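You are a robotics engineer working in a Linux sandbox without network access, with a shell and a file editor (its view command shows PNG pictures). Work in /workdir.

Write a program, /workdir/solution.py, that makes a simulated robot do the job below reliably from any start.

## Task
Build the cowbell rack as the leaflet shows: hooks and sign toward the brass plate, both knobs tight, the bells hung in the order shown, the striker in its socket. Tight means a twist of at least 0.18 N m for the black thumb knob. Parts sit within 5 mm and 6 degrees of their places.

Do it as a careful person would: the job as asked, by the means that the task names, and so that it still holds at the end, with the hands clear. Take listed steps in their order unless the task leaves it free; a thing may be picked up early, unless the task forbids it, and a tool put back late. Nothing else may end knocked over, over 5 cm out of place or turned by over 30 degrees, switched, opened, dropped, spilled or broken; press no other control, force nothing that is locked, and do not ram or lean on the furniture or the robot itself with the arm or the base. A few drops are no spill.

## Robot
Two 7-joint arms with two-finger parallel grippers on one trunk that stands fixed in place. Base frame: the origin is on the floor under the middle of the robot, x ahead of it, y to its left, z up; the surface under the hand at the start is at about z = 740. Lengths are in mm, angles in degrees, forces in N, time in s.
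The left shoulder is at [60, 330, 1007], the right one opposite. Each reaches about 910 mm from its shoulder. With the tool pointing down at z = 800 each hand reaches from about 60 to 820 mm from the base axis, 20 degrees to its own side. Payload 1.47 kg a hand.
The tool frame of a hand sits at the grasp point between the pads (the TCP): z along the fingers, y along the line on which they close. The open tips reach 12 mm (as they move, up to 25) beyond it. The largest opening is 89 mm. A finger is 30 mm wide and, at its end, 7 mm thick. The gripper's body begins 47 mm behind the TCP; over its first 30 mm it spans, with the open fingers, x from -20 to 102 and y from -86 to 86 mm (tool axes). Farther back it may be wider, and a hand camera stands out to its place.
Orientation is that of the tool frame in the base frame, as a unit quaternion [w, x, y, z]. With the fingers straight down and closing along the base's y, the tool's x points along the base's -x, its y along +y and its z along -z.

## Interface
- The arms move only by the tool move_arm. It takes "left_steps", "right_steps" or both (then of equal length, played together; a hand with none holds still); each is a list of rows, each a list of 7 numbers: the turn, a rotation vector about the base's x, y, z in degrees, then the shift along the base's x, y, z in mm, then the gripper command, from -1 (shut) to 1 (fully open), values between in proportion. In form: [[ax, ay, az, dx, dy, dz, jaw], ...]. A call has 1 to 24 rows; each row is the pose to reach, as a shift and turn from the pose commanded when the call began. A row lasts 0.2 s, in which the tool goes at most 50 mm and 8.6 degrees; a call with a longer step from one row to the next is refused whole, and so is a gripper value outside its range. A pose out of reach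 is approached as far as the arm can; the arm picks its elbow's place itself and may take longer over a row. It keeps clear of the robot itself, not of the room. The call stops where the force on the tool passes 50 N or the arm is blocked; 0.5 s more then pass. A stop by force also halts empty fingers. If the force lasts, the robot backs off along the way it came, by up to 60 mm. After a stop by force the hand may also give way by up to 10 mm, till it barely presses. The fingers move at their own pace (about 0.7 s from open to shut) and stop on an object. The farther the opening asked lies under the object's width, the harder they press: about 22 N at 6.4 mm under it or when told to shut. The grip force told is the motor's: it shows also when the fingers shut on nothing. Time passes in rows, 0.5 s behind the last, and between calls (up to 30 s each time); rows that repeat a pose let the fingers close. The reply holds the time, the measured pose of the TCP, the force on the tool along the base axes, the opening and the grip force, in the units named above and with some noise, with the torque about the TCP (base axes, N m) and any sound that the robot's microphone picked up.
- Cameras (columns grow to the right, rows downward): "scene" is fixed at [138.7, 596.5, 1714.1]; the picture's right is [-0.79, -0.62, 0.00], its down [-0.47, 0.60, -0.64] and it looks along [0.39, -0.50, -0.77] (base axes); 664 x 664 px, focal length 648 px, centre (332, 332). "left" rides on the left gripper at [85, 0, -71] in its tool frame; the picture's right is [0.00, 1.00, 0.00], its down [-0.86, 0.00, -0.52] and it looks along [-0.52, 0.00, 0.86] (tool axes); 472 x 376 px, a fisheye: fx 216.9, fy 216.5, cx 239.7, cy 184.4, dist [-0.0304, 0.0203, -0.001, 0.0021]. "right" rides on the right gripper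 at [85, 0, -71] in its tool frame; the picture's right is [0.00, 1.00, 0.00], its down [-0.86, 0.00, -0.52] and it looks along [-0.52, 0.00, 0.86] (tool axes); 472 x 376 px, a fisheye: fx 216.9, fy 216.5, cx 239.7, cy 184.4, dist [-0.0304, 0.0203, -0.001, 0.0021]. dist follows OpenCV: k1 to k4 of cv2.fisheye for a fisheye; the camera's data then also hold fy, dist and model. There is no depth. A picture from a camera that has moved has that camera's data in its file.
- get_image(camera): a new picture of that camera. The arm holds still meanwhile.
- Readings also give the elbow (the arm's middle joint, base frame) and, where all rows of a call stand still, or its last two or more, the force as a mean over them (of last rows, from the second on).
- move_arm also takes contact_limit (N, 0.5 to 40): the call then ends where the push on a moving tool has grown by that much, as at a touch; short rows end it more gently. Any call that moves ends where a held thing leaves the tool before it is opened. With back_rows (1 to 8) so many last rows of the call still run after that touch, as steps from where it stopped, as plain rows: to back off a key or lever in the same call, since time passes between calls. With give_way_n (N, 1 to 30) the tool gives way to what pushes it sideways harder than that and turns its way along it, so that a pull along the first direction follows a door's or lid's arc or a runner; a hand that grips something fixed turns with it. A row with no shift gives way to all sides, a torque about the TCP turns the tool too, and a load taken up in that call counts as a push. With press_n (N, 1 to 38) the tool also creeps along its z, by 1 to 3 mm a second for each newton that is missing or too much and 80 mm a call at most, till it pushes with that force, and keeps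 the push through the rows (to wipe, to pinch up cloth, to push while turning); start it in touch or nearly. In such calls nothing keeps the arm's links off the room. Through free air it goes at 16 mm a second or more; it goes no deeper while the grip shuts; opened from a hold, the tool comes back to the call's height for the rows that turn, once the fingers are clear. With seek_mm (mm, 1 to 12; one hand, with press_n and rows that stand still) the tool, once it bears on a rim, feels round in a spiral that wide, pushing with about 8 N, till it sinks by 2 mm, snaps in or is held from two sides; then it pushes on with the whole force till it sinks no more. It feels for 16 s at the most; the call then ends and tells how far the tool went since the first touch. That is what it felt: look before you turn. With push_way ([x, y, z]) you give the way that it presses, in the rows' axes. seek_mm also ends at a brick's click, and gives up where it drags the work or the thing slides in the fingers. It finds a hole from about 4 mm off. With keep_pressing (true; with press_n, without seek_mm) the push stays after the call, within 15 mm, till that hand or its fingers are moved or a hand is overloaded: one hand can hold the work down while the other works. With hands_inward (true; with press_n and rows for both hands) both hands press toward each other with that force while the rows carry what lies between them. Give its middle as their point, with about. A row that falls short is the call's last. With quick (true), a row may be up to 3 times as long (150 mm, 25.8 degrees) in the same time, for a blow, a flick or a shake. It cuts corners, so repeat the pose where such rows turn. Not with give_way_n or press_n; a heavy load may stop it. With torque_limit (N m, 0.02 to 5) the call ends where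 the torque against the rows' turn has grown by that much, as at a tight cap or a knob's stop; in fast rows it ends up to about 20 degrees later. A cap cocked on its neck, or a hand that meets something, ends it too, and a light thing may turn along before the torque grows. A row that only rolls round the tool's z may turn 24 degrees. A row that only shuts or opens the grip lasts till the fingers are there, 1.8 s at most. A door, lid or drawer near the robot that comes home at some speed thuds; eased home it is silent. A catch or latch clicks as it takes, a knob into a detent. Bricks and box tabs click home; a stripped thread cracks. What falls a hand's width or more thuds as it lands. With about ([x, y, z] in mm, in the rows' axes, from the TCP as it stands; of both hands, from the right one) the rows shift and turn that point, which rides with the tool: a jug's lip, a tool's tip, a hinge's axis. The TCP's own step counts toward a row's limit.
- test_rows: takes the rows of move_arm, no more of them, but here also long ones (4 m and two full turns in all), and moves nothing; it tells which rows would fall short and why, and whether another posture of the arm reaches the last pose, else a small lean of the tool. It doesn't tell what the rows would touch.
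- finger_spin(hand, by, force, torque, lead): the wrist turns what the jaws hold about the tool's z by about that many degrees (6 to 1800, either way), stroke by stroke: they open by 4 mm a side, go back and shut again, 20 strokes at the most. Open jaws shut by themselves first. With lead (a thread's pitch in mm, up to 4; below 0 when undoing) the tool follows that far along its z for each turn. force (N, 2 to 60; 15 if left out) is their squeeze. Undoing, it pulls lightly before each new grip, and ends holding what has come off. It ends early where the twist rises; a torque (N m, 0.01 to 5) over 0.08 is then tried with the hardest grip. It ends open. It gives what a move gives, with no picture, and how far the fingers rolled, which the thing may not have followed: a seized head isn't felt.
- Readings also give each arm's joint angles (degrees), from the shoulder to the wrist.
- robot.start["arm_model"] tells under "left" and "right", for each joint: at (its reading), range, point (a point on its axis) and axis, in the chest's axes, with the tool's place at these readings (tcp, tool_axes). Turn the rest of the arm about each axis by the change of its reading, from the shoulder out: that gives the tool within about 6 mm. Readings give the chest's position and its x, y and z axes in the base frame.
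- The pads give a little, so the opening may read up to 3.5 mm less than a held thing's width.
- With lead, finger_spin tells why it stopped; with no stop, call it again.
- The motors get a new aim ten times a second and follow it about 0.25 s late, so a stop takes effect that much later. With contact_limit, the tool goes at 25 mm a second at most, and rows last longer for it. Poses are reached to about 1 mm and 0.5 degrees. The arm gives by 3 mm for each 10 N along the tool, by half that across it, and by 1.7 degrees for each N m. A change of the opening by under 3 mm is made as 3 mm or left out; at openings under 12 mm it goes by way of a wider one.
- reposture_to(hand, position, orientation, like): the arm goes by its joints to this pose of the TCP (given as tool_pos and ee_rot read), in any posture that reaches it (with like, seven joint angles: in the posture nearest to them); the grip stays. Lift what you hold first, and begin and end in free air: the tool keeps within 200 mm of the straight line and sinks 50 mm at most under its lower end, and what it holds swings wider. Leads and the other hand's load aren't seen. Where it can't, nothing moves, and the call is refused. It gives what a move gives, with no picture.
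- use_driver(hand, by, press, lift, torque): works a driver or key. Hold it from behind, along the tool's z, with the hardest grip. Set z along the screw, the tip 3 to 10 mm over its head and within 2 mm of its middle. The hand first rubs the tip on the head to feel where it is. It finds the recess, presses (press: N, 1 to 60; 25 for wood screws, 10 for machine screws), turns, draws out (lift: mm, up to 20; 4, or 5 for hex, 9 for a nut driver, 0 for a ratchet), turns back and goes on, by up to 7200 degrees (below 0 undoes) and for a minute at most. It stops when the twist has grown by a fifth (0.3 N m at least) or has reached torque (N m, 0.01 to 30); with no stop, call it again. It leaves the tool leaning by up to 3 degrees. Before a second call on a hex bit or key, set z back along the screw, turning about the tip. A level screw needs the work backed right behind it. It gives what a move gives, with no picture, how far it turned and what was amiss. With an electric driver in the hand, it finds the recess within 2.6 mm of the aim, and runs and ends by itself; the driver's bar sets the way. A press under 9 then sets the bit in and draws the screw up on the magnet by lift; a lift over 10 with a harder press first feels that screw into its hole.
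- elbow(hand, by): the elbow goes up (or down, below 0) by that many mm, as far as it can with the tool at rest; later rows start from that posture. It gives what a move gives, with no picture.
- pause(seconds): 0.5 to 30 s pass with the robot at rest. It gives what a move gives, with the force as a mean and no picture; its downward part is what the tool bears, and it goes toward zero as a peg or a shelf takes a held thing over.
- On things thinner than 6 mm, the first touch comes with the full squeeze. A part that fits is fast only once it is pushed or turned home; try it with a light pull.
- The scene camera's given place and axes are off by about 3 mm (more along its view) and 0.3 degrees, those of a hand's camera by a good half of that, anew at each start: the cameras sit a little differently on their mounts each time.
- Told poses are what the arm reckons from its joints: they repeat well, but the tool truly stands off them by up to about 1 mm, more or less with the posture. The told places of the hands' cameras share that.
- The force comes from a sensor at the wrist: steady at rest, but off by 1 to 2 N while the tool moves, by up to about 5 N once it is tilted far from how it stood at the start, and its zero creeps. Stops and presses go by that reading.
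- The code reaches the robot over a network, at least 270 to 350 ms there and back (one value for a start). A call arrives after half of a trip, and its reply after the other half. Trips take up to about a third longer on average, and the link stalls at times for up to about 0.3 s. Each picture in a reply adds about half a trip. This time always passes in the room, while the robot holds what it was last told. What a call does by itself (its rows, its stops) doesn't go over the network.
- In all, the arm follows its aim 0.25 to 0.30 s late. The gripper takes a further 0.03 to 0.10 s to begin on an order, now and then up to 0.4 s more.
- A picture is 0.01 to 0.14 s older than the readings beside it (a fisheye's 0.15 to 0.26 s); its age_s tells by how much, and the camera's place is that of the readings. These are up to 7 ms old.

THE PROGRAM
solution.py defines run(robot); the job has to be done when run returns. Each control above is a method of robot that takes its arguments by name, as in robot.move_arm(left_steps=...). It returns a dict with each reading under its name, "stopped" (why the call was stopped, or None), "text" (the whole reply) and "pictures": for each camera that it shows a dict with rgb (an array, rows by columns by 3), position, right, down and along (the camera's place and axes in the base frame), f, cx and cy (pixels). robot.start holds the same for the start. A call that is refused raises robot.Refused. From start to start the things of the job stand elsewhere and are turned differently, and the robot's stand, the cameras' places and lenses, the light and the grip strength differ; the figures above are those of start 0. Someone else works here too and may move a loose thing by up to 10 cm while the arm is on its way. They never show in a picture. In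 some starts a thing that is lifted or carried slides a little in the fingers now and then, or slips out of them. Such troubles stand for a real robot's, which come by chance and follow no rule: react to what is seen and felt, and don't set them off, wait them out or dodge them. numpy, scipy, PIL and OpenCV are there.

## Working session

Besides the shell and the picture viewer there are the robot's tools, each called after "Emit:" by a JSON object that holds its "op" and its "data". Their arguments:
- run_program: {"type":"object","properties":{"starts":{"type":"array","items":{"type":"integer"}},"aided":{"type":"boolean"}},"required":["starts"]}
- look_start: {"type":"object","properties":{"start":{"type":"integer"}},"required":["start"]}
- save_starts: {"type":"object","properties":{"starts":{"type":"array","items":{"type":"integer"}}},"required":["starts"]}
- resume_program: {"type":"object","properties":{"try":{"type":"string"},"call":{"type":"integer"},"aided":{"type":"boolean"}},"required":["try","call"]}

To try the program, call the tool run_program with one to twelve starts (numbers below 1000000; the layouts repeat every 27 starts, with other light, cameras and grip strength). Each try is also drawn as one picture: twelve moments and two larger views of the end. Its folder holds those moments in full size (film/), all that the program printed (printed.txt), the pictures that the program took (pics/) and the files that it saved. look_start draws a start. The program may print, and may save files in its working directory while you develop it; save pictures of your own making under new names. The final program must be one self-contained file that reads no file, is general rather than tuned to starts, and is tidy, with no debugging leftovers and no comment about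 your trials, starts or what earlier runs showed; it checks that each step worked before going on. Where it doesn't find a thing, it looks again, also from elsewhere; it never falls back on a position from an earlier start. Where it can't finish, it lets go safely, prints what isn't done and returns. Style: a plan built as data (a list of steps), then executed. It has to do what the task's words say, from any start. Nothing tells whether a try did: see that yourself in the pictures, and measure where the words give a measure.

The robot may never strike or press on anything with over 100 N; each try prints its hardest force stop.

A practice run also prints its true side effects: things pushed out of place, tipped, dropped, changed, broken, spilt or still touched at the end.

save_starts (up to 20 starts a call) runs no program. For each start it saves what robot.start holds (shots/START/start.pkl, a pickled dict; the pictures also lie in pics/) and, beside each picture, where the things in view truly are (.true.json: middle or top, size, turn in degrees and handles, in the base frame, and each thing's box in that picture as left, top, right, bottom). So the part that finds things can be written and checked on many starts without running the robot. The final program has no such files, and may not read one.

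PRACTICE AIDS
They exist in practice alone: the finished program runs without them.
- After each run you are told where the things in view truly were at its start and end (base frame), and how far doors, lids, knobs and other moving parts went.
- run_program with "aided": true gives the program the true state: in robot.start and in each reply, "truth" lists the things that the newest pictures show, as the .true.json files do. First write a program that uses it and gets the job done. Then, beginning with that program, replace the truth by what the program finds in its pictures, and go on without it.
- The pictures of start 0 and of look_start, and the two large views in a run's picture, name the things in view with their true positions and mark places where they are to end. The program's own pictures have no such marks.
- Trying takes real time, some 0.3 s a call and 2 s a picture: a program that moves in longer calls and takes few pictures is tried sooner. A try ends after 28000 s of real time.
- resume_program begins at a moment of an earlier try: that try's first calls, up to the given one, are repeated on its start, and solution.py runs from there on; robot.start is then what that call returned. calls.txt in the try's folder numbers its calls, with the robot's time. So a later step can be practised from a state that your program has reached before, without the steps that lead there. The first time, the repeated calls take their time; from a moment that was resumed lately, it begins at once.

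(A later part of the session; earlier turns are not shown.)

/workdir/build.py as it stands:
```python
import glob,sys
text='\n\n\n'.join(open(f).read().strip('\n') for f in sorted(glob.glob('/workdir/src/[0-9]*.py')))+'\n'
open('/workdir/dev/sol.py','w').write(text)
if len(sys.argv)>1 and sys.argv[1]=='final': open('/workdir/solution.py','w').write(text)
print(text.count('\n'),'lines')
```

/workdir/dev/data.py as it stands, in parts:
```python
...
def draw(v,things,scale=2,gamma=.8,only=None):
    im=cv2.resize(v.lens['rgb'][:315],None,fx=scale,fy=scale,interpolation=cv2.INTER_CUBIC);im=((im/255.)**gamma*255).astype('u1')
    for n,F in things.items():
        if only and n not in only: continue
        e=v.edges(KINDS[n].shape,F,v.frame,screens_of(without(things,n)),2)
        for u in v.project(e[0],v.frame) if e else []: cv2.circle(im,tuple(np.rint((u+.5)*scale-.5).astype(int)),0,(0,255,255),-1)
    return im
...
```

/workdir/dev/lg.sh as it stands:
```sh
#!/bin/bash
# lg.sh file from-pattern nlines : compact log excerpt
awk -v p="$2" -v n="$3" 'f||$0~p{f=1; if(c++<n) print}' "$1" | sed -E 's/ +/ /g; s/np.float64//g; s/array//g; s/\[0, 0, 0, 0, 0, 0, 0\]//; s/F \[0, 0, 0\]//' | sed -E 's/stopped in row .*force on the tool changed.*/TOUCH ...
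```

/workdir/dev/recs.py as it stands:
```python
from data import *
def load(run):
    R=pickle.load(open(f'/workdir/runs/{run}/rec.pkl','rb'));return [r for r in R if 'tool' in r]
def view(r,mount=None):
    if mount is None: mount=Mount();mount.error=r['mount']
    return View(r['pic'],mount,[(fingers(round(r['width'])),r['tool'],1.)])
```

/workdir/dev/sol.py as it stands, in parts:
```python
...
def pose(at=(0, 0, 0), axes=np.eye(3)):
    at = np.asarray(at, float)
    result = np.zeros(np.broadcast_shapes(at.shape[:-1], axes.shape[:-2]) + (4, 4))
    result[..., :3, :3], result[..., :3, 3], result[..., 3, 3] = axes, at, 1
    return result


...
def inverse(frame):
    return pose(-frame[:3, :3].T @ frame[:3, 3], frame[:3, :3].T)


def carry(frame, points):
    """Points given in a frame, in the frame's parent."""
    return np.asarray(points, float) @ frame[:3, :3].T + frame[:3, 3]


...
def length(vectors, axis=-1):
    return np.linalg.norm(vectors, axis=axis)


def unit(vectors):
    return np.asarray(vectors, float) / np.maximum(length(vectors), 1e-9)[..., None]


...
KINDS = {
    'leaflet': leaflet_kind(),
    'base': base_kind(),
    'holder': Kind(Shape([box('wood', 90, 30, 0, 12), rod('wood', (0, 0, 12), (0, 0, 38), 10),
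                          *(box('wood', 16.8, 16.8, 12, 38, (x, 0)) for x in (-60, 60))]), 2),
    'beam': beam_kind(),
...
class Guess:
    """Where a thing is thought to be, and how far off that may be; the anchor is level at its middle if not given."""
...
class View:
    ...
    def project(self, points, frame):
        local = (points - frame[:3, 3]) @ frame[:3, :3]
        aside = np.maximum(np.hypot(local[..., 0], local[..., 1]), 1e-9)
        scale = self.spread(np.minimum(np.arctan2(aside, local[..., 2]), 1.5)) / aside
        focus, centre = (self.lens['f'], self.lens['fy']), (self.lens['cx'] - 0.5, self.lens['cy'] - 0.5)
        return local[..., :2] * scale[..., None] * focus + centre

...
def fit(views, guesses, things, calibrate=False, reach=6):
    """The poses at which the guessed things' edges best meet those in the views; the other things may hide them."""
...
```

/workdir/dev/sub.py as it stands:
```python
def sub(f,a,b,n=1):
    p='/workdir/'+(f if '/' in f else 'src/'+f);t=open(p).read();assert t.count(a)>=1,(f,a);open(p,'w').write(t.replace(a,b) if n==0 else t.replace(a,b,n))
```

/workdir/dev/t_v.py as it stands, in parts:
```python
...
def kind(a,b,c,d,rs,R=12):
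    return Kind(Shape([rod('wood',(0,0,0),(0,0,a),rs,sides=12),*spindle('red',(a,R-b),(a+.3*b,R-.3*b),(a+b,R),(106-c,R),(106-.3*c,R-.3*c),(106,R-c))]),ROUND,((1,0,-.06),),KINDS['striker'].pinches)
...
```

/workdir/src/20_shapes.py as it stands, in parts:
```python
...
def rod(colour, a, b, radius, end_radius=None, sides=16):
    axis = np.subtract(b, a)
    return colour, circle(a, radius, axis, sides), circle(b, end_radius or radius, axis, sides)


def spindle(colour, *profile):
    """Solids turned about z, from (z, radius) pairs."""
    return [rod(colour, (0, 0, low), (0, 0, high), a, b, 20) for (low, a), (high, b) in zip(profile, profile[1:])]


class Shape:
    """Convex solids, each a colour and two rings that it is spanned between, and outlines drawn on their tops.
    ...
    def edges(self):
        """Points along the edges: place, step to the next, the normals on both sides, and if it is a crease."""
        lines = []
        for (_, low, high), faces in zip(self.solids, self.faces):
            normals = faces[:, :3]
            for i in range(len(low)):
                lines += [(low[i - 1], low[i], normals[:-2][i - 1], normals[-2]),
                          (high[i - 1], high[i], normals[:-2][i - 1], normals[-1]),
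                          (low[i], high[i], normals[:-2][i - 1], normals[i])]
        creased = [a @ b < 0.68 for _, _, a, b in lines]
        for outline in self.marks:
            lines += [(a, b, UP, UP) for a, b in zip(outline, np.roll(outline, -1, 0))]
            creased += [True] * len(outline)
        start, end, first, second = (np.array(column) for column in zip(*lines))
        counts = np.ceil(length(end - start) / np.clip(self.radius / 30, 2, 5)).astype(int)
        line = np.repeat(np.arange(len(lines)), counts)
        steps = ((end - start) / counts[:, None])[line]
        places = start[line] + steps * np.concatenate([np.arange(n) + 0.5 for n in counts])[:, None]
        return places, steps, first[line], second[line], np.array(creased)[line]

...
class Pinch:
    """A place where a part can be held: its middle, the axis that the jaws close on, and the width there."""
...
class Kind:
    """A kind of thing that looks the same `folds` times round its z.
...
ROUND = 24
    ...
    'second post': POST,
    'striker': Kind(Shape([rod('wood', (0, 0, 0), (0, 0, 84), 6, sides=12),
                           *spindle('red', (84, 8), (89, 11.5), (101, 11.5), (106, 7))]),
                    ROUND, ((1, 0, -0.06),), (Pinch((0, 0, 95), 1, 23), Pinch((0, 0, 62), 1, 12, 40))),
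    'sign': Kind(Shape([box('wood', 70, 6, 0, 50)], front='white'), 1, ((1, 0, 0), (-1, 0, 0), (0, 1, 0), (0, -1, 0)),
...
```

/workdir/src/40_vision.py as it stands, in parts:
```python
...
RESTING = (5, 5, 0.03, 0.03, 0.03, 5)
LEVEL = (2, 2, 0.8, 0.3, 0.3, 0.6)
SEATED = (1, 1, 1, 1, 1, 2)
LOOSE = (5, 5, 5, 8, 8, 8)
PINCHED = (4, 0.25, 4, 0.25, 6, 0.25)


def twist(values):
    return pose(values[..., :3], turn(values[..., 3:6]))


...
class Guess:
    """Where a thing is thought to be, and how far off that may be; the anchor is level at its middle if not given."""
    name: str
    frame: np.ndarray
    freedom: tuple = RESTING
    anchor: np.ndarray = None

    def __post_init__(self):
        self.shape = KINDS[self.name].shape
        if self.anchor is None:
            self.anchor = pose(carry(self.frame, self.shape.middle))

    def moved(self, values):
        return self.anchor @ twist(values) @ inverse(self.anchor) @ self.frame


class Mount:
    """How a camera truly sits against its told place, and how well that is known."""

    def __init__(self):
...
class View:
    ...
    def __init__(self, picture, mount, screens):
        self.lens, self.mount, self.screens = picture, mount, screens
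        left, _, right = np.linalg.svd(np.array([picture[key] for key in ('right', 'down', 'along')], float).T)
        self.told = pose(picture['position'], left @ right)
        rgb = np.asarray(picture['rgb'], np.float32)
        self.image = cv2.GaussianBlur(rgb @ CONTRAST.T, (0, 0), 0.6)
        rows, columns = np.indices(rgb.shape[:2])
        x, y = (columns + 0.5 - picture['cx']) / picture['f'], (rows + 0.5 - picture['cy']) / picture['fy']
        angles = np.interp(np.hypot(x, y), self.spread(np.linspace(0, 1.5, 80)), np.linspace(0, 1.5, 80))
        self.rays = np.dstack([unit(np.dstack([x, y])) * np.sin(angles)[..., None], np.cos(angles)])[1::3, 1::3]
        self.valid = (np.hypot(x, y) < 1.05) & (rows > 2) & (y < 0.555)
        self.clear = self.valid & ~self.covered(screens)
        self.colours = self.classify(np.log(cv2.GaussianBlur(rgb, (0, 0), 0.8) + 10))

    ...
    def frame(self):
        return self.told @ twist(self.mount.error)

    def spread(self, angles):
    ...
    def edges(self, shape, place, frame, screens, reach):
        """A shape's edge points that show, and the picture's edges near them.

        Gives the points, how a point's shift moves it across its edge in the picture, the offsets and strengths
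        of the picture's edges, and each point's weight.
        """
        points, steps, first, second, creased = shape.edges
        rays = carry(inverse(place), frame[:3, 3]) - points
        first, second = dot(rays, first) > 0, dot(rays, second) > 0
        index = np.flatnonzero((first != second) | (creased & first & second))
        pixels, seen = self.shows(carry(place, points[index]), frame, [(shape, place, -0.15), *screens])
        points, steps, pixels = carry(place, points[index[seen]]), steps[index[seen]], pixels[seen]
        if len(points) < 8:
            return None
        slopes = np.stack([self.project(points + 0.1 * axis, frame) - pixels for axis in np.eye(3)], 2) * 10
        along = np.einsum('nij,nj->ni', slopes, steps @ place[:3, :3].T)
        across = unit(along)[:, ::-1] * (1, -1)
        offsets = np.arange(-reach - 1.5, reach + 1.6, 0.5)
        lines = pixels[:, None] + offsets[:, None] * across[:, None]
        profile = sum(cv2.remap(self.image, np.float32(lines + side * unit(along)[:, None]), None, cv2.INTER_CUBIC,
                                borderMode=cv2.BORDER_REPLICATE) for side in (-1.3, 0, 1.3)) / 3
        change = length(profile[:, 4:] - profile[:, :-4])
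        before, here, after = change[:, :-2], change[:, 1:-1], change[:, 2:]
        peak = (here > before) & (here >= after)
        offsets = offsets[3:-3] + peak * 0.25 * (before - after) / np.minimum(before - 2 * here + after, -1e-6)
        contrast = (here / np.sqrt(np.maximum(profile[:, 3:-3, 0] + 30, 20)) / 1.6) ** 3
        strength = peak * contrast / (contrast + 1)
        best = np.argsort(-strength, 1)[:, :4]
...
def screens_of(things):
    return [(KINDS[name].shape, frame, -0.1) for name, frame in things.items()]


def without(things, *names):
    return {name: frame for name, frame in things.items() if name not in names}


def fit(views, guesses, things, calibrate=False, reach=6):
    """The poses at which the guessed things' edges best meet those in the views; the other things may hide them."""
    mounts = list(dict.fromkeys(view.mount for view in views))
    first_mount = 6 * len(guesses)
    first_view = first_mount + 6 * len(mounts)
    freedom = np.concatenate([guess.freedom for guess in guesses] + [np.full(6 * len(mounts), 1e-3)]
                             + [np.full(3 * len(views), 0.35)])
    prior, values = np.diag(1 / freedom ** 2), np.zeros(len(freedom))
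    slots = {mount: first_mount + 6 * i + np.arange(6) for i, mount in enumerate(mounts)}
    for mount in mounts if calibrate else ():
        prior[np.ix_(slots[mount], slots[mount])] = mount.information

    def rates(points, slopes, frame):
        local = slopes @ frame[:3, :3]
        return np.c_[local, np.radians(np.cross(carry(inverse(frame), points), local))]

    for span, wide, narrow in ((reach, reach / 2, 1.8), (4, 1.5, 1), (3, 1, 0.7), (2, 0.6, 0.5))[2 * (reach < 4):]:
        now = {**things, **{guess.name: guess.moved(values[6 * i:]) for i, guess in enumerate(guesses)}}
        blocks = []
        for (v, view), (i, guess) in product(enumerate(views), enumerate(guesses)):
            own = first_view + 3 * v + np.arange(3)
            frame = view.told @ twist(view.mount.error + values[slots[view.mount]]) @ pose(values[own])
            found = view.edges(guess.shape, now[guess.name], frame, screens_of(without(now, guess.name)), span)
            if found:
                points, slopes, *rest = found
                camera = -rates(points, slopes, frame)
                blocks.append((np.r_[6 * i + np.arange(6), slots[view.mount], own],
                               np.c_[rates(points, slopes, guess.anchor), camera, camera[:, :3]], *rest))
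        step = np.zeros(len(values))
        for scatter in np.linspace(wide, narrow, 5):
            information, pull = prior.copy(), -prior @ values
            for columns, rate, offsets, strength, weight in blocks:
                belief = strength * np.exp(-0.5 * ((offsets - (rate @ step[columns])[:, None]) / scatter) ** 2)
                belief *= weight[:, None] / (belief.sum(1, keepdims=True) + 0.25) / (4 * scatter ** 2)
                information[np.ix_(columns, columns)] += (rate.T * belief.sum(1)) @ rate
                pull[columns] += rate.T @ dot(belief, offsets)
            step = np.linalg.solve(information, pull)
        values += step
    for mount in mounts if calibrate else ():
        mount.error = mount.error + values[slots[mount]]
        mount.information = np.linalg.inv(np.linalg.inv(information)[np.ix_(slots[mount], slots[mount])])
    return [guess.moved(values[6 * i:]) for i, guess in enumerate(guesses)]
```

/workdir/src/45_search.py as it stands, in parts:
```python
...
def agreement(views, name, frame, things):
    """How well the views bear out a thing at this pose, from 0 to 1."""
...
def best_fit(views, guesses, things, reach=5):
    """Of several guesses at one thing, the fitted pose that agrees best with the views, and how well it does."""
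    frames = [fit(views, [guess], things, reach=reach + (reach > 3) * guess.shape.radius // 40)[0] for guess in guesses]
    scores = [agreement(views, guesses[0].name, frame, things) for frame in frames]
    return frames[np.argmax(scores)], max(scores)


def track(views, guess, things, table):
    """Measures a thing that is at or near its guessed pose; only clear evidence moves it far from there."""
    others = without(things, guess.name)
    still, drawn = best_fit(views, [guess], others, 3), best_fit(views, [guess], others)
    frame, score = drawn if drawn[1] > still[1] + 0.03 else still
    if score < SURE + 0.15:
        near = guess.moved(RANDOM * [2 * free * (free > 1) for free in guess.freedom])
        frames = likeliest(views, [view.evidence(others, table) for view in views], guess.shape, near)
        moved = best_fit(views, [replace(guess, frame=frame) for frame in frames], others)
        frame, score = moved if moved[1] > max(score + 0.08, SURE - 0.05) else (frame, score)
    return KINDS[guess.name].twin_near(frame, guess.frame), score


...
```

```bash
cd /workdir/dev && cat >> t_v.py <<'E'
E
sed -i '/^print(.old/,$d' t_v.py && cat >> t_v.py <<'E'
ims=[]
k=kind(86,5,3,0,6);sol.KINDS['striker']=k
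for run,r,v,F in S:
    if r['call'] in (463,467,505,322,337,503):
        held=r['hold'] and r['hold'][0]=='striker'
        f=fit([v],[Guess('striker',F,(2,2,.1,2,2,.1))],r['things'])[0]
        im=draw(v,{**r['things'],'striker':f},4,only=['striker'])
        p=v.project(carry(f,(0,0,70)),v.frame).astype(int);x0=np.clip(p[0]-50,0,372);y0=np.clip(p[1]-75,0,165)
        ims.append(im[4*y0:4*y0+600,4*x0:4*x0+400])
cv2.imwrite('/tmp/a.png',np.vstack([np.hstack(ims[:3]),np.hstack(ims[3:])])[...,::-1])
E
python t_v.py
```

```text
14 [('3', 47), ('3', 57), ('3', 458), ('3', 463), ('3', 467), ('3', 471), ('3', 503), ('3', 505), ('6', 38), ('6', 312), ('6', 317), ('6', 322), ('6', 332), ('6', 337)]
```

View /tmp/a.png

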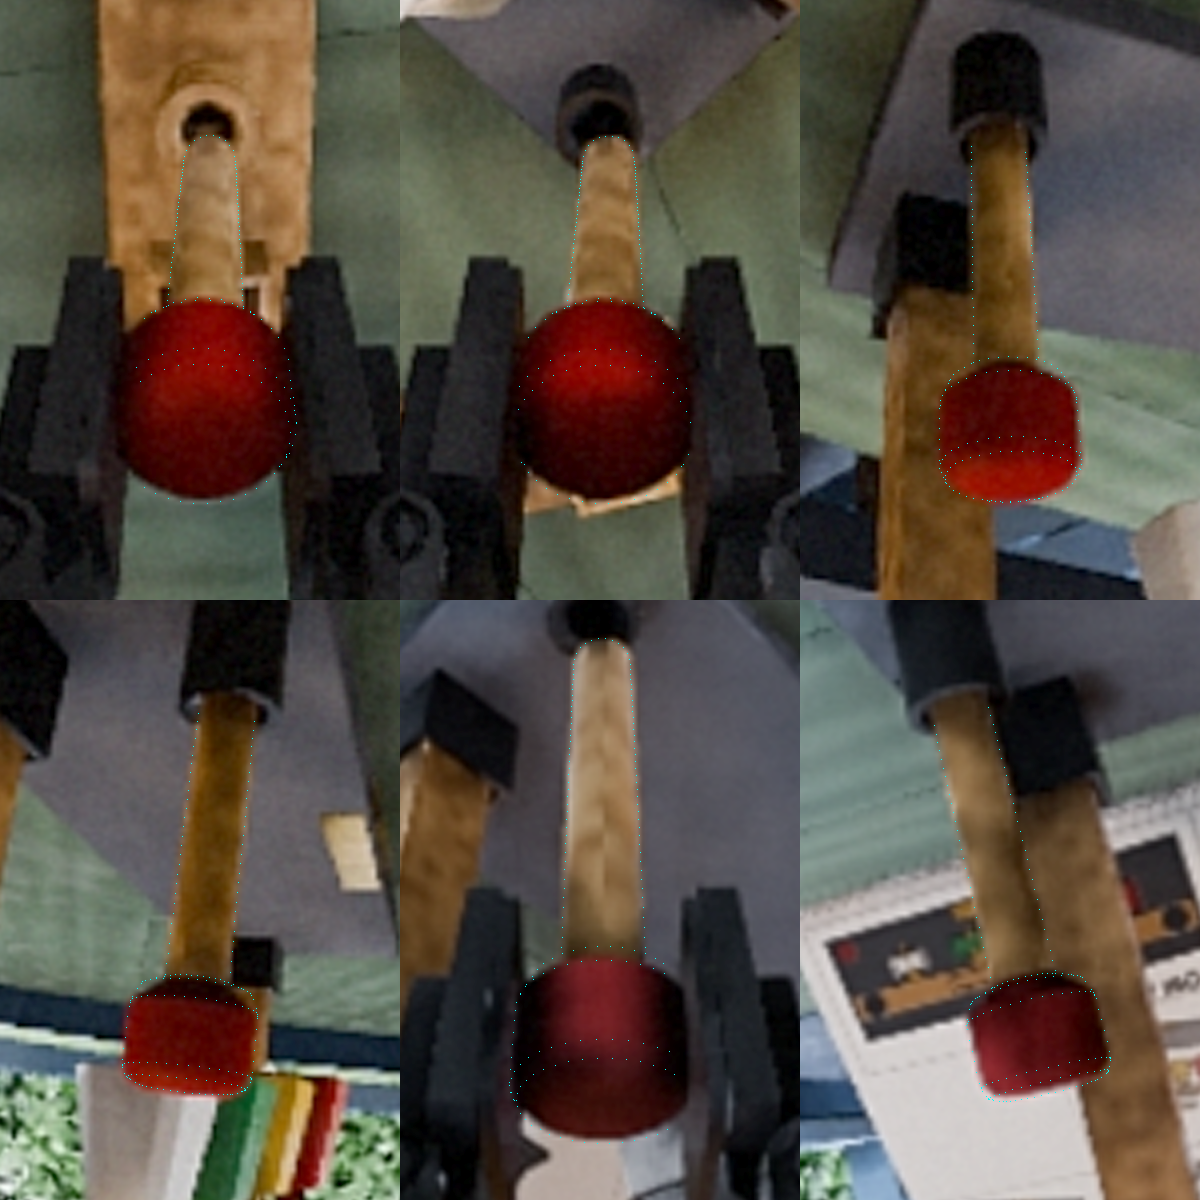

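```bash
cd /workdir/dev && cat > t_v.py <<'E'
from recs import *
last={}
for r in load('016_start3'):
    if r['call']<270: continue
    for t in r['truth'] or []:
        if 'red' in t['name'] or 'base' in t['name'] or 'holder' in t['name'] or 'striker' in t['name']:
            k=(t['centre'],t['yaw'],t['tilt'])
            if last.get(t['name'])!=k and r['call']<460: print(r['call'],t['name'],k)
            last[t['name']]=k
E
python t_v.py; grep -n "STEP\|TROUBLE" ../runs/016_start3/log.txt | cut -c1-200; ls ../runs/016_start3/
```

```text
271 slate rack base ([644.0, -42.0, 765.0], 111.0, 0)
271 red cowbell ([504.0, -405.0, 782.0], 44.0, 0)
271 bell striker ([727.0, 236.0, 805.0], -96.0, 0)
271 wooden parts holder ([727.0, 236.0, 760.0], -6.0, 0)
331 red cowbell ([505.0, -404.0, 810.0], 44.0, 0)
335 red cowbell ([737.0, -125.0, 897.0], 110.0, 0)
343 red cowbell ([697.0, -142.0, 884.0], 111.0, 0)
450 red cowbell ([698.0, -142.0, 884.0], 111.0, 0)
38:[95 986s] TROUBLE the left arm fell short [(array([667.7, 122.1, 772.3]), [1.2, 49.4, 24.6, 81.4, -23.7, 53.9, 47.7], 0.0)]
40:[96 994s] TROUBLE the left arm fell short [(array([660.4,  37.1, 928.3]), [-1.1, 31.2, 30.9, 92.4, -11.6, 41.9, 70.4], 0.0)]
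42:[102 1037s] STEP first post
54:[127 1229s] STEP second post
59:[135 1299s] TROUBLE a part slipped out of the left hand [(array([779.3, 223.9, 935.2]), [1.7, 50.6, 13.9, 51.2, -11.7, 69.2, 5.0], 5.8)]
61:[137 1327s] TROUBLE the left arm fell short [(array([733.1, 161. , 939.3]), [-3.6, 33.9, 24.8, 84.4, -25.8, 46.4, -50.4], 5.8)]
62:[138 1351s] TROUBLE the left arm fell short [(array([758.8, 246.6, 968.5]), [9.7, 42.9, 5.1, 59.2, -23.6, 70.7, 13.9], 5.8)]
82:[181 1752s] STEP beam
94:[211 2085s] TROUBLE the right arm fell short [(array([623.6, -51.8, 974.4]), [15.7, 33.7, 16.7, 70.3, -10.9, 77.8, 102.3], 28.2)]
104:[231 2215s] STEP first knob
120:[261 3174s] STEP second knob
136:[290 3969s] STEP sign
149:[321 4196s] STEP red bell
162:[348 4425s] STEP yellow bell
175:[377 4619s] STEP green bell
188:[404 4827s] STEP white bell
210:[454 5216s] STEP striker
222:[480 5537s] TROUBLE the left arm fell short [(array([628.6, 143.4, 898.4]), [-15.0, 34.4, 37.6, 89.4, -9.5, 63.0, -92.2], 23.7)]
232:[498 5801s] TROUBLE the left arm fell short [(array([626.6, 147.2, 894.7]), [-13.4, 31.2, 35.6, 93.8, -11.8, 58.7, -88.6], 40.6)]
237:[505 5860s] STEP review
252:[511 5911s] STEP red bell
calls.txt
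film
film.png
i127_first_post.jpg
i181_second_post.jpg
i231_beam.jpg
i257_first_knob.jpg
i261_first_knob.jpg
i288_second_knob.jpg
i290_second_knob.jpg
i318_sign.jpg
i321_sign.jpg
i348_red_bell.jpg
i377_yellow_bell.jpg
i404_green_bell.jpg
i454_white_bell.jpg
i505_striker.jpg
i511_beam.jpg
i511_first_knob.jpg
i511_first_post.jpg
i511_red_bell.jpg
i511_second_knob.jpg
i511_second_post.jpg
i511_sign.jpg
i518_red_bell.jpg
i542_green_bell.jpg
i542_red_bell.jpg
i542_striker.jpg
i542_white_bell.jpg
i542_yellow_bell.jpg
log.txt
o077_base.jpg
o092_base.jpg
o105_first_post.jpg
o110_first_post.jpg
o113_base.jpg
o113_first_post.jpg
o131_second_post.jpg
o145_second_post.jpg
o149_second_post.jpg
o154_second_post.jpg
o159_base.jpg
o159_second_post.jpg
o163_base.jpg
o163_second_post.jpg
o188_beam.jpg
o193_beam.jpg
o198_base.jpg
o198_beam.jpg
o202_base.jpg
o202_beam.jpg
o213_base.jpg
o213_beam.jpg
o217_base.jpg
o217_beam.jpg
o235_first_knob.jpg
o240_first_knob.jpg
o243_beam.jpg
o243_first_knob.jpg
o266_second_knob.jpg
o271_second_knob.jpg
o274_beam.jpg
o274_second_knob.jpg
o295_sign.jpg
o300_sign.jpg
o303_beam.jpg
o303_sign.jpg
o326_red_bell.jpg
o331_red_bell.jpg
o335_beam.jpg
o335_red_bell.jpg
o354_yellow_bell.jpg
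o359_yellow_bell.jpg
o364_beam.jpg
o364_yellow_bell.jpg
o381_green_bell.jpg
o386_green_bell.jpg
o390_beam.jpg
o390_green_bell.jpg
o410_white_bell.jpg
o415_white_bell.jpg
o419_white_bell.jpg
o426_white_bell.jpg
o432_white_bell.jpg
o437_white_bell.jpg
o442_beam.jpg
o442_white_bell.jpg
o458_striker.jpg
o463_striker.jpg
o467_base.jpg
o467_striker.jpg
o471_base.jpg
o471_striker.jpg
o482_base.jpg
o482_striker.jpg
o484_base.jpg
o484_striker.jpg
o488_base.jpg
o488_striker.jpg
o505_striker.jpg
o511_base.jpg
o518_red_bell.jpg
o521_red_bell.jpg
o527_red_bell.jpg
o529_beam.jpg
o529_red_bell.jpg
pics
printed.txt
rec.pkl
solution.py
```

```bash
cd /workdir/dev && cat > t_v.py <<'E'
from recs import *
for r in load('016_start3'):
    if r['call']<445 or r['call']>518: continue
    print(r['call'],r['hand'],[(t['name'][:5],t['centre'],t['tilt']) for t in r['truth'] or [] if 'cowbell' in t['name'] or 'base' in t['name']])
E
python t_v.py; ./lg.sh ../runs/016_start3/log.txt "slide" 42 150;
```

```text
450 left [('slate', [644.0, -42.0, 765.0], 0), ('red c', [698.0, -142.0, 884.0], 0), ('yello', [673.0, -72.0, 887.0], 0), ('green', [646.0, -3.0, 890.0], 1), ('white', [620.0, 67.0, 892.0], 0)]
454 left [('slate', [644.0, -42.0, 765.0], 0), ('red c', [698.0, -142.0, 884.0], 0), ('yello', [673.0, -72.0, 887.0], 0), ('green', [646.0, -3.0, 890.0], 1), ('white', [620.0, 67.0, 892.0], 0)]
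458 left [('slate', [644.0, -42.0, 765.0], 0), ('red c', [698.0, -142.0, 884.0], 0), ('yello', [673.0, -72.0, 887.0], 0), ('green', [646.0, -3.0, 890.0], 1), ('white', [620.0, 67.0, 892.0], 0)]
463 left [('slate', [644.0, -42.0, 765.0], 0), ('red c', [698.0, -142.0, 884.0], 0), ('yello', [673.0, -72.0, 887.0], 0), ('green', [646.0, -3.0, 890.0], 1), ('white', [620.0, 67.0, 892.0], 0)]
467 left [('slate', [644.0, -42.0, 765.0], 0), ('red c', [698.0, -142.0, 884.0], 0), ('yello', [673.0, -72.0, 887.0], 0), ('green', [646.0, -3.0, 890.0], 1), ('white', [620.0, 67.0, 892.0], 0)]
471 left [('slate', [644.0, -42.0, 765.0], 0), ('red c', [698.0, -142.0, 884.0], 0), ('yello', [673.0, -72.0, 887.0], 0), ('green', [646.0, -3.0, 890.0], 1), ('white', [620.0, 67.0, 892.0], 0)]
482 left [('slate', [643.0, -42.0, 765.0], 0), ('red c', [697.0, -141.0, 884.0], 0), ('yello', [672.0, -72.0, 887.0], 0), ('green', [645.0, -3.0, 890.0], 0), ('white', [619.0, 67.0, 892.0], 0)]
484 left [('slate', [643.0, -42.0, 765.0], 0), ('red c', [697.0, -141.0, 884.0], 0), ('yello', [672.0, -72.0, 887.0], 0), ('green', [645.0, -3.0, 890.0], 0), ('white', [619.0, 67.0, 892.0], 0)]
488 left [('slate', [643.0, -42.0, 765.0], 0), ('red c', [697.0, -141.0, 884.0], 0), ('yello', [672.0, -72.0, 887.0], 0), ('green', [645.0, -3.0, 890.0], 0), ('white', [619.0, 67.0, 892.0], 0)]
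503 left [('slate', [643.0, -42.0, 765.0], 0), ('red c', [704.0, -139.0, 884.0], 0), ('yello', [672.0, -72.0, 887.0], 0), ('green', [645.0, -2.0, 890.0], 0), ('white', [619.0, 67.0, 892.0], 0)]
505 left [('slate', [643.0, -42.0, 765.0], 0), ('red c', [704.0, -139.0, 884.0], 0), ('yello', [672.0, -72.0, 887.0], 0), ('green', [645.0, -2.0, 890.0], 0), ('white', [619.0, 67.0, 892.0], 0)]
508 left [('slate', [643.0, -42.0, 765.0], 0), ('red c', [704.0, -139.0, 884.0], 0), ('yello', [672.0, -72.0, 887.0], 0), ('green', [645.0, -2.0, 890.0], 0), ('white', [619.0, 67.0, 892.0], 0)]
511 left [('slate', [643.0, -42.0, 765.0], 0), ('red c', [704.0, -139.0, 884.0], 0), ('yello', [672.0, -72.0, 887.0], 0), ('green', [645.0, -2.0, 890.0], 0), ('white', [619.0, 67.0, 892.0], 0)]
513 left [('slate', [643.0, -42.0, 765.0], 0), ('red c', [704.0, -139.0, 884.0], 0), ('yello', [672.0, -72.0, 887.0], 0), ('green', [645.0, -2.0, 890.0], 0), ('white', [619.0, 67.0, 892.0], 0)]
518 right [('slate', [643.0, -42.0, 765.0], 0), ('red c', [704.0, -139.0, 884.0], 0), ('yello', [672.0, -72.0, 887.0], 0), ('green', [645.0, -2.0, 890.0], 0), ('white', [619.0, 67.0, 892.0], 0)]
[71] slide [670.1 -37.2 740. ] [ 0. 0. 102.1] -> [636.4 -44.4 740. ] [ 0. 0. 109.8]
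[71] stroke left [648.1 129.9 790. 12.1 0. -0. ] [-60.1 -14.4]
[77] track base 1 0.69 [668.8 -37.6 740. ] [ 0. -0. 102.1] moved [-1.3 -0.4 0. ] [-0. -0. -0.1] | truth d[ 2.2 -0.4 -0. ] yaw 102.0 tilt 0
[78] mv left {'cl': 5} [647.9 129.6 789.7] F [-0.1, 0.0, 0.3] w 0.0 
[79] mv left {'cl': 25} [627.3 127.5 795.4] F [-0.2, 0.1, 0.0] w 0.0 TOUCH
[81] FIND base
[87] search base 2 0.71 [660. -38. 740.] [ 0. -0. 105.] | truth d[ 2. 0. -0.] yaw 105.0 tilt 0
[87] stroke left [700.5 129.4 770. 15. 0. -0. ] [-41.7 -11.9]
[92] track base 1 0.64 [659.4 -38.7 740. ] [ -0. 0. 104.8] moved [-0.6 -0.7 0. ] [-0. 0. -0.2] | truth d[ 2.6 0.7 -0. ] yaw 105.0 tilt 0
[93] mv left {'cl': 5} [700.5 129.6 770.3] F [-0.4, 0.1, 0.5] w 0.0 
[94] mv left {'cl': 25} [666.5 124.4 775.4] F [9.3, 5.7, 4.1] w 0.0 
[95] TROUBLE the left arm fell short [(([667.7, 122.1, 772.3]), [1.2, 49.4, 24.6, 81.4, -23.7, 53.9, 47.7], 0.0)]
[95] FIND base
[96] TROUBLE the left arm fell short [(([660.4, 37.1, 928.3]), [-1.1, 31.2, 30.9, 92.4, -11.6, 41.9, 70.4], 0.0)]
[102] search base 2 0.73 [642. -42.1 740. ] [ 0. -0. 110.6] | truth d[ 2. -0.9 -0. ] yaw 111.0 tilt 0
[102] STEP first post
[102] plan first post left pinch (0, 0, 128) from [662.9 243.9 887.6 -96.1 -39.8 4.3] to [ 678.1 -201.2 895.6 -69.4 -37.4 -14.1] 
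[105] track first post 1 0.74 [663.6 237.3 752. ] [-0. -0. 84.] moved [ 1.3 -0.3 -0. ] [-0. -0. 0.1] | truth d[-0.6 -0.3 -0.5] yaw -96.0 tilt 0
[107] mv left {'cl': 5} [663.6 242.7 887. ] F [-0.3, -1.2, 0.6] w 39.7 
[110] track first post 1 0.76 [663.6 238.1 798. ] [ 0. 0.1 83.9] moved [0.1 0.9 0.3] [-0.1 0. 0. ] | truth d[-0.8 -0.2 0.5] yaw -96.0 tilt 0
[110] plan first post held left pinch (0, 0, 128) from [664.4 243.7 933.3 -96.1 -39.8 4.4] to [ 678.5 -202.2 895.3 -69.4 -37.3 -14.1] 
[113] track first post 1 0.64 [ 681. -206.5 807.9] [ 0.1 -0.3 110.8] moved [0.2 0. 0.4] [-0.1 0.1 0. ] | truth d[ 1.1 -1.1 0.6] yaw -69.0 tilt 1
[113] track base 1 0.53 [642.4 -42.5 740. ] [ -0. 0. 110.6] moved [ 0.3 -0.4 0. ] [-0. -0. 0.] | truth d[ 1.6 -0.5 -0. ] yaw 111.0 tilt 0
[120] mv left {'cl': 6} [ 678.6 -202.3 894.8] F [-1.2, -0.6, 4.2] w 22.1 
[123] misfit first post 0.10 [-167.6 22.3 19.8] [ 0. -0.1 -0.2]
[127] misfit first post 0.16 [-168.4 22. 19.8] [ 0.2 0.1 -0.3]
[127] inspect first post True 0.83 | truth d[ 0.7 -1.1 -0.5] yaw -70.0 tilt 0
[127] STEP second post
[127] plan second post left pinch (0, 0, 128) from [779.8 224.7 889.8 -6.5 -1.1 -9.9] to [560.8 107. 897.5 20.6 3.4 -9.4] 
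[131] track second post 1 0.57 [781. 223.7 752. ] [ 0. -0. -7.8] moved [-0.6 -0.8 -0. ] [ 0. 0. -1.3] | truth d[ 1. -0.7 -0.5] yaw -96.0 tilt 0
[133] mv left {'cl': 5} [779. 223.6 889.6] F [-0.1, -0.1, 0.0] w 40.3 
[135] mv left {} [779.3 223.9 935.2] F [-0.3, -0.4, 0.5] w 5.8 stopped in row 4 (left hand): the held thing left the tool; the commanded pose is now t
[135] TROUBLE a part slipped out of the left hand [(([779.3, 223.9, 935.2]), [1.7, 50.6, 13.9, 51.2, -11.7, 69.2, 5.0], 5.8)]
[135] FIND second post
[137] TROUBLE the left arm fell short [(([733.1, 161. , 939.3]), [-3.6, 33.9, 24.8, 84.4, -25.8, 46.4, -50.4], 5.8)]
[138] TROUBLE the left arm fell short [(([758.8, 246.6, 968.5]), [9.7, 42.9, 5.1, 59.2, -23.6, 70.7, 13.9], 5.8)]
[145] track second post 2 0.16 [561.2 107.1 759.6] [ -0.1 0.1 110.1] moved [-1.4 -0.4 -0. ] [-0. 0. -0.5] | truth d[117.8 210.8 -97.1] yaw 62.0 tilt 9
[145] track second post 2 0.11 [781.2 223.6 752. ] [ 0. -0. -6.6] moved [ 0.2 -0.4 0. ] [ 0. 0. -0.4] | truth d[-102.2 94.4 -89.5] yaw 62.0 tilt 90
[145] search second post 2 0.76 [755.9 276.3 751. ] [-111.9 27.5 111.9] | truth d[ 1.5 0.7 -0. ] yaw 62.0 tilt 90
[145] misfit second post 63.50 [ 258.1 -218.1 11.5] [-32.7 85.5 32.7]
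[145] plan second post left pinch (0, 0, 128) from [633.4 340.4 771.4 -27.6 -23.2 -44.3] to [ 543.4 100.5 897.9 -159.4 14. -37.5] 
[149] track second post 1 0.81 [755.9 278.3 751. ] [-21.7 -88.1 -21.7] moved [ 0.1 2.1 -0. ] [ 0. 0. -0.1] | truth d[ 1.5 -1.4 -0. ] yaw 62.0 tilt 90
```

```bash
cd /workdir && cp -r src /tmp/src_ctx4 && cat dev/sub.py && cat dev/mock.py && cat dev/par.sh
```

```text
def sub(f,a,b,n=1):
    p='/workdir/'+(f if '/' in f else 'src/'+f);t=open(p).read();assert t.count(a)>=1,(f,a);open(p,'w').write(t.replace(a,b) if n==0 else t.replace(a,b,n))
"""Kinematic stand-in for the robot: python mock.py layout[:drop-name:rest] ..."""
import os,sys,time
from data import *
import wrap as W, sol
TONE=dict(table=(0,0,0),slate=(.15,.21,-.35),black=(.1,.1,-1.),white=(.13,.11,.5),wood=(.45,-.4,-.1),yellow=(.45,-1.4,-.25),red=(1.6,-.15,-.9),green=(-1.1,-.45,-.8),paper=(.15,.1,.5));TONE[None]=(.15,.15,.2)
def rgb(c):
    a,b,l=np.array(TONE[c])+(-.17,-.12,4.8);g=l-(a+b)/3;return np.exp([g+a,g,g+b])-10
L0=pickle.load(open('/workdir/runs/014_start0/log.pkl','rb'))[0][1]['pictures']['right']
V0=View(L0,Mount(),[]);rows,cols=np.indices((376,472));x=(cols+.5-L0['cx'])/L0['f'];y=(rows+.5-L0['cy'])/L0['fy']
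an=np.interp(np.hypot(x,y),V0.spread(np.linspace(0,1.5,80)),np.linspace(0,1.5,80));RAYS=np.dstack([unit(np.dstack([x,y]))*np.sin(an)[...,None],np.cos(an)]).reshape(-1,3).astype('f4')
def render(cam,placed,tb):
    d=RAYS@cam[:3,:3].T.astype('f4');e=cam[:3,3];t=(e[2]-TABLE)/np.maximum(-d[:,2],1e-3);im=np.where((inside(tb,e+d*t[:,None])>0)[:,None],rgb('table'),(60,80,130))
    for sh,F in placed:
        B=inverse(F);eye=carry(B,e)
        for (c,lo,hi),pl in zip(sh.solids,sh.faces):
            p=np.vstack([lo,hi]);m=p.mean(0);r=length(p-m).max();v=carry(F,m)-e;D=length(v)
            i=np.flatnonzero(d@(v/D).astype('f4')>(np.sqrt(1-(r/D)**2) if D>r else -1))
            rate=d[i]@F[:3,:3]@pl[:,:3].T;cr=(pl[:,3]-pl[:,:3]@eye)/np.where(rate==0,1e-9,rate);en=np.where(rate<0,cr,-1e9);k=en.argmax(1);en=en.max(1)
            ok=(en>0)&(en<np.where(rate>=0,cr,1e9).min(1))&(en<t[i]);i=i[ok];t[i]=en[ok];n=pl[k[ok],:3]
            col=np.where(((n[:,1]<-.9)&bool(sh.front))[:,None],rgb(sh.front or c),rgb(c));im[i]=col*(.85+.4*(n@F[:3,:3].T@unit((.5,.35,.8))))[:,None]
    im=cv2.GaussianBlur(im.reshape(376,472,3),(0,0),.7)+np.random.normal(size=(376,472,1))*1.5
    return im.clip(0,255).astype('u1')
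class Mock:
    class Refused(Exception): pass
    def __init__(s,n,drop=None,rest=0):
        s.T,s.tb=world(n);s.tool={h:PARK[h].copy() for h in HANDS};s.w={h:88.9 for h in HANDS};s.held=None;s.t=0;s.drop=drop;s.rest=int(rest);s.rng=np.random.default_rng(n)
        if n==1: s.T['leaflet']=standing(1075,0,740,-90)
        s.mount={h:twist(s.rng.normal(size=6)*[1.5,1.5,1.5,.2,.2,.2]) for h in HANDS};s.start=s.reply()
    def reply(s,stopped=None):
        r=dict(stopped=stopped,t=round(s.t))
        for h in HANDS: r.update({h+'_tool_pos':s.tool[h][:3,3].tolist(),h+'_ee_rot':Rotation.from_matrix(s.tool[h][:3,:3]).as_quat(scalar_first=True).tolist(),h+'_grip_width':s.w[h],h+'_joint angles':[0]*7,h+'_wrist_force':[0,0,0]})
        return r
    def get_image(s,camera):
        c=s.tool[camera]@CAMERA;u,_,v=np.linalg.svd(c[:3,:3]);c[:3,:3]=u@v
        im=render(c@s.mount[camera],[(KINDS[n].shape,f) for n,f in s.T.items()]+[(fingers(round(s.w[camera])),s.tool[camera])],s.tb)
        return dict(pictures={camera:dict(L0,rgb=im,position=c[:3,3],right=c[:3,0],down=c[:3,1],along=c[:3,2])},truth=[dict(name=n,centre=carry(f,KINDS[n].shape.middle),yaw=round(turn_of(f)[2]),tilt=0) for n,f in s.T.items()])
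    def reposture_to(s,hand,**k): s.tool[hand]=PARK[hand].copy();return s.reply()
    def finger_spin(s,hand,**k):
        n=s.held[0];s.held=None;s.w[hand]=42;dz=928-s.T[n][2,3];s.T[n][2,3]+=dz;s.tool[hand][2,3]+=dz;s.t+=150
        return s.reply('the twist at the wrist rose to the torque asked for')
    def floor(s,n):
        F=s.T[n];low=carry(F,KINDS[n].shape.corners)[:,2].min();p=carry(inverse(s.T['base']),carry(F,KINDS[n].shape.core))
        if 'bell' in n and low>800: return 1
        if low>880 and n in('beam','sign','first knob','second knob'): return low-{'beam':910,'sign':928}.get(n,934)
        return low-(759.6 if inside(PLATE_BOUNDS,p)>0 else 740)
    def move_arm(s,left_steps=None,right_steps=None,**o):
        h='left' if left_steps else 'right';R=np.array(left_steps or right_steps);assert len(R)<=24,len(R);s.t+=.2*len(R)+.8
        Q=turn(np.vstack([[0,0,0],R[:,:3]]));assert length(np.diff(np.vstack([[0,0,0],R[:,3:6]]),axis=0)).max()<=50 and length(turn_of(Q[1:]@Q[:-1].transpose(0,2,1))).max()<=8.6,'long row'
        T0=s.tool[h].copy();want=(R[-1,6]+1)*44.45;stop=None
        for r in R:
            old=s.tool[h];s.tool[h]=pose(T0[:3,3]+r[3:6],turn(r[:3])@T0[:3,:3]);P=Postures(h,s.tool[h][None])
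            if P.span[0]>648 or abs(P.roll[0])>170: W.log('MOCK out of reach',P.span,P.roll)
            if s.held and s.held[1]==h:
                n=s.held[0];s.T[n]=s.tool[h]@s.held[2];f=s.floor(n)
                if f<0 and o.get('contact_limit'): s.tool[h][2,3]-=f;s.T[n][2,3]-=f;stop='the force on the tool changed';break
                if n==s.drop and s.T[n][2,3]>830:
                    s.drop=None;s.held=None;s.w[h]=0;k=KINDS[n]
                    for _ in range(200):
                        F=standing(*(s.T[n][:2,3]+s.rng.normal(size=2)*70),740,s.rng.uniform(0,360))@k.rests[s.rest]
                        if inside(s.tb,F[:3,3])>60 and clearance(((F@k.shape.boxes[0])[None],k.shape.boxes[1]),boxes_of([(KINDS[m].shape,f) for m,f in without(s.T,n).items()]))[0]>3: break
                    s.T[n]=F;return s.reply('the held thing left the tool')
            if s.w[h]<3 and o.get('contact_limit')==25:
                B=s.T['base'];d=(s.tool[h]-old)[:3,3]@B[:3,1]*-np.sign(B[0,1])*.9;s.T['base']=pulled(B,*((d,0) if carry(inverse(B),old[:3,3])[0]<0 else (0,d)),0)
            else:
                c=clearance(P.boxes(gripper(max(4,round(s.w[h])))),boxes_of([(KINDS[m].shape,f) for m,f in without(s.T,s.held and s.held[0]).items()]))[0]
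                if c<0: W.log('MOCK collision',round(c,1),s.tool[h][:3,3])
        if s.held and s.held[1]==h:
            if want>s.w[h]: s.held=None;s.w[h]=want
        elif want<1 and s.w[h]>3:
            s.w[h]=0
            for n,F in s.T.items():
                for p in KINDS[n].pinches:
                    c=carry(inverse(s.tool[h])@F,p.centre)
                    if abs(c[0])<14 and abs(c[1])<9 and -5<c[2]<25 and not s.held and (KINDS[n].folds>2 or abs(F[:3,p.axis]@s.tool[h][:3,1])>.9):
                        s.T[n]=shifted(F,-c[1]*s.tool[h][:3,1]);s.held=(n,h,inverse(s.tool[h])@s.T[n]);s.w[h]=p.width-1
        else: s.w[h]=want
        return s.reply(stop)
if __name__=='__main__':
    for a in sys.argv[1:]:
        d=f'/workdir/mock/{a.replace(" ","_")}';os.system(f'rm -rf {d};mkdir -p {d}');os.chdir(d);W.LOG=None;W.N[0]=0;W.REC.clear();t0=W.T0=time.time()
        p=a.replace('_',' ').split(':');m=Mock(int(p[0]),*p[1:]);W.run(m);t=open('log.txt').read();os.remove('rec.pkl')
        print(a,len(W.JOB[0].built),'calls',W.N[0],'sim',round(m.t),'cpu',round(time.time()-t0),{k:t.count(k) for k in('TROUBLE','RELAY','FIND','stroke','MOCK','ASIDE') if k in t},flush=True)
        if 0: print('   mount err',[np.r_[(e:=inverse(m.mount[h])@twist(W.JOB[0].arms.mounts[h].error))[:3,3],turn_of(e)*10].round(1) for h in HANDS])
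#!/bin/bash
# usage: par.sh script a b c ... : splits the arguments over two processes
s=$1; shift; n=$(( ($#+1)/2 )); export OMP_NUM_THREADS=1 OPENBLAS_NUM_THREADS=1
python $s "${@:1:$n}" > /tmp/a.txt 2>&1 & python $s "${@:$((n+1))}" > /tmp/b.txt 2>&1; wait; cat /tmp/a.txt /tmp/b.txt
```

```bash
cd /workdir && cat > /tmp/e1.py <<'E'
import sys; sys.path.insert(0,'/workdir/dev')
from sub import sub
# shapes: shared rings, striker head, stands
sub('20_shapes.py','''        lines = []
        for (_, low, high), faces in zip(self.solids, self.faces):
            normals = faces[:, :3]
            for i in range(len(low)):
                lines += [(low[i - 1], low[i], normals[:-2][i - 1], normals[-2]),
                          (high[i - 1], high[i], normals[:-2][i - 1], normals[-1]),
                          (low[i], high[i], normals[:-2][i - 1], normals[i])]
        creased''','''        joined = {}
        for (_, low, high), faces in zip(self.solids, self.faces):
            normals = faces[:, :3]
            for i in range(len(low)):
                for a, b, other in ((low[i - 1], low[i], -2), (high[i - 1], high[i], -1), (low[i], high[i], i)):
                    key = tuple(np.round(a + b, 2))
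                    joined[key] = a, b, normals[:-2][i - 1], joined[key][2] if key in joined else normals[other]
        lines = list(joined.values())
        creased''')
sub('20_shapes.py','''Kind(Shape([rod('wood', (0, 0, 0), (0, 0, 84), 6, sides=12),
                           *spindle('red', (84, 8), (89, 11.5), (101, 11.5), (106, 7))]),
                    ROUND, ((1, 0, -0.06),), (Pinch((0, 0, 95), 1, 23), Pinch((0, 0, 62), 1, 12, 40))),''',
'''Kind(Shape([rod('wood', (0, 0, 0), (0, 0, 86), 6, sides=12),
                           *spindle('red', (86, 7.5), (87.5, 10.6), (91, 12), (102.5, 12), (105, 11), (106, 8.5))]),
                    ROUND, ((1, 0, -0.066),), (Pinch((0, 0, 96), 1, 24), Pinch((0, 0, 62), 1, 12, 40))),''')
# vision
sub('40_vision.py','''LEVEL = (2, 2, 0.8, 0.3, 0.3, 0.6)''','''LEVEL = (2, 2, 0.03, 0.03, 0.03, 0.6)''')
sub('40_vision.py','''PINCHED = (4, 0.25, 4, 0.25, 6, 0.25)
''','''PINCHED = (4, 0.15, 4, 0.25, 6, 0.25)
VIEW_SLACK = (0.6, 0.6, 0.6, 0.1, 0.1, 0.1)
''')
sub('40_vision.py','''    """Where a thing is thought to be, and how far off that may be; the anchor is level at its middle if not given."""
    name: str
    frame: np.ndarray
    freedom: tuple = RESTING
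    anchor: np.ndarray = None
''','''    """Where a thing is thought to be, and how far off that may be; the anchor is level at its middle if not given.

    The riders are things that move with it, as (name, pose in its frame).
    """
    name: str
    frame: np.ndarray
    freedom: tuple = RESTING
    anchor: np.ndarray = None
    riders: tuple = ()
''')
sub('40_vision.py','''        return self.anchor @ twist(values) @ inverse(self.anchor) @ self.frame
''','''        return self.anchor @ twist(values) @ inverse(self.anchor) @ self.frame

    def placed(self, frame):
        """The poses of the thing and its riders, if it is at this one."""
        return {self.name: frame, **{name: frame @ seat for name, seat in self.riders}}
''')
sub('40_vision.py','''        self.lens, self.mount, self.screens = picture, mount, screens
''','''        self.lens, self.mount, self.screens, self.slack = picture, mount, screens, np.zeros(6)
''')
sub('40_vision.py','''        return self.told @ twist(self.mount.error)
''','''        """The camera's pose, with the slack that the latest fit has found."""
        return self.told @ twist(self.mount.error + self.slack)
''')
sub('40_vision.py','''        of the picture's edges, and each point's weight.
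''','''        of the picture's edges, and each point's weight. The unit is a pixel, or more for a thing that is close.
''')
sub('40_vision.py','''        along = np.einsum('nij,nj->ni', slopes, steps @ place[:3, :3].T)
        across = unit(along)[:, ::-1] * (1, -1)
        offsets = np.arange(-reach - 1.5, reach + 1.6, 0.5)
        lines = pixels[:, None] + offsets[:, None] * across[:, None]
''','''        zoom = np.clip(self.lens['f'] / length(points - frame[:3, 3]) / 1.5, 1, 2)[:, None]
        slopes /= zoom[..., None]
        along = np.einsum('nij,nj->ni', slopes, steps @ place[:3, :3].T)
        across = unit(along)[:, ::-1] * (1, -1)
        offsets = np.arange(-reach - 1.5, reach + 1.6, 0.5)
        lines = pixels[:, None] + offsets[:, None] * (zoom * across)[:, None]
''')
sub('40_vision.py','''                             + [np.full(3 * len(views), 0.35)])''','''                             + [VIEW_SLACK] * len(views))''')
sub('40_vision.py','''        now = {**things, **{guess.name: guess.moved(values[6 * i:]) for i, guess in enumerate(guesses)}}
        blocks = []
        for (v, view), (i, guess) in product(enumerate(views), enumerate(guesses)):
            own = first_view + 3 * v + np.arange(3)
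            frame = view.told @ twist(view.mount.error + values[slots[view.mount]]) @ pose(values[own])
            found = view.edges(guess.shape, now[guess.name], frame, screens_of(without(now, guess.name)), span)
            if found:
                points, slopes, *rest = found
                camera = -rates(points, slopes, frame)
                blocks.append((np.r_[6 * i + np.arange(6), slots[view.mount], own],
                               np.c_[rates(points, slopes, guess.anchor), camera, camera[:, :3]], *rest))
''','''        placed = [(i, *thing) for i, guess in enumerate(guesses)
                  for thing in guess.placed(guess.moved(values[6 * i:])).items()]
        now, blocks = {**things, **{name: place for _, name, place in placed}}, []
        for (v, view), (i, name, place) in product(enumerate(views), placed):
            own = first_view + 6 * v + np.arange(6)
            frame = view.told @ twist(view.mount.error + values[slots[view.mount]] + values[own])
            found = view.edges(KINDS[name].shape, place, frame, screens_of(without(now, name)), span)
            if found:
                points, slopes, *rest = found
                camera = -rates(points, slopes, frame)
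                blocks.append((np.r_[6 * i + np.arange(6), slots[view.mount], own],
                               np.c_[rates(points, slopes, guesses[i].anchor), camera, camera], *rest))
''')
sub('40_vision.py','''        values += step
    for mount in mounts if calibrate else ():
''','''        values += step
    for view, slack in zip(views, values[first_view:].reshape(-1, 6)):
        view.slack = slack
    for mount in mounts if calibrate else ():
''')
sub('45_search.py','''    frames = [fit(views, [guess], things, reach=reach + (reach > 3) * guess.shape.radius // 40)[0] for guess in guesses]
    scores = [agreement(views, guesses[0].name, frame, things) for frame in frames]
    return frames[np.argmax(scores)], max(scores)
''','''    found = []
    for guess in guesses:
        frame = fit(views, [guess], things, reach=reach + (reach > 3) * guess.shape.radius // 40)[0]
        placed = guess.placed(frame)
        found.append((frame, np.mean([agreement(views, *thing, {**things, **placed}) for thing in placed.items()])))
    return best_of(*found)


def best_of(*found):
    return max(found, key=lambda option: option[1])
''')
sub('45_search.py','''    others = without(things, guess.name)
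    still''','''    others = without(things, *guess.placed(guess.frame))
    still''')
E
python /tmp/e1.py && python build.py && cat dev/t_search.py | head -40
```

```text
1746 lines
from data import *
import time
FT=pickle.load(open('/workdir/v/fits14.pkl','rb'));ims=[]
for s in map(int,sys.argv[1:]):
    L=pickle.load(open(f'/workdir/runs/014_start{s}/log.pkl','rb'))
    V=views_of(L);T=FT[s][0];out=table_bounds(V);things={};line=[];t0=time.time()
    for n in KINDS:
        t1=time.time();hint={'first post':-60,'second post':60,'striker':0}
        if n in hint: F,a,sh=track(V,Guess(n,things['holder']@pose((hint[n],0,12)),FITTED),things,out)
        else: F,a,sh=search(V,n,things,out)
        if F is None: line.append(f'{n}:NONE');continue
        things[n]=F
        c=[T[k] for k in T if KINDS[k] is KINDS[n]]
        e=min([gap(KINDS[n].twin_near(F,G),G) for G in c],default=(0,0))
        line.append(f'{n[:3]}:{a:.2f}'+(f' ERR {e[0]:.0f},{e[1]:.0f}' if e[0]>6 or e[1]>9 else ''))
        if n in('base','beam'):
            things.update(zip(list(things),fit(V,[Guess(k,f) for k,f in things.items()],{},True)))
    print(s,round(time.time()-t0),out.ravel(),' '.join(line),flush=True)
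```

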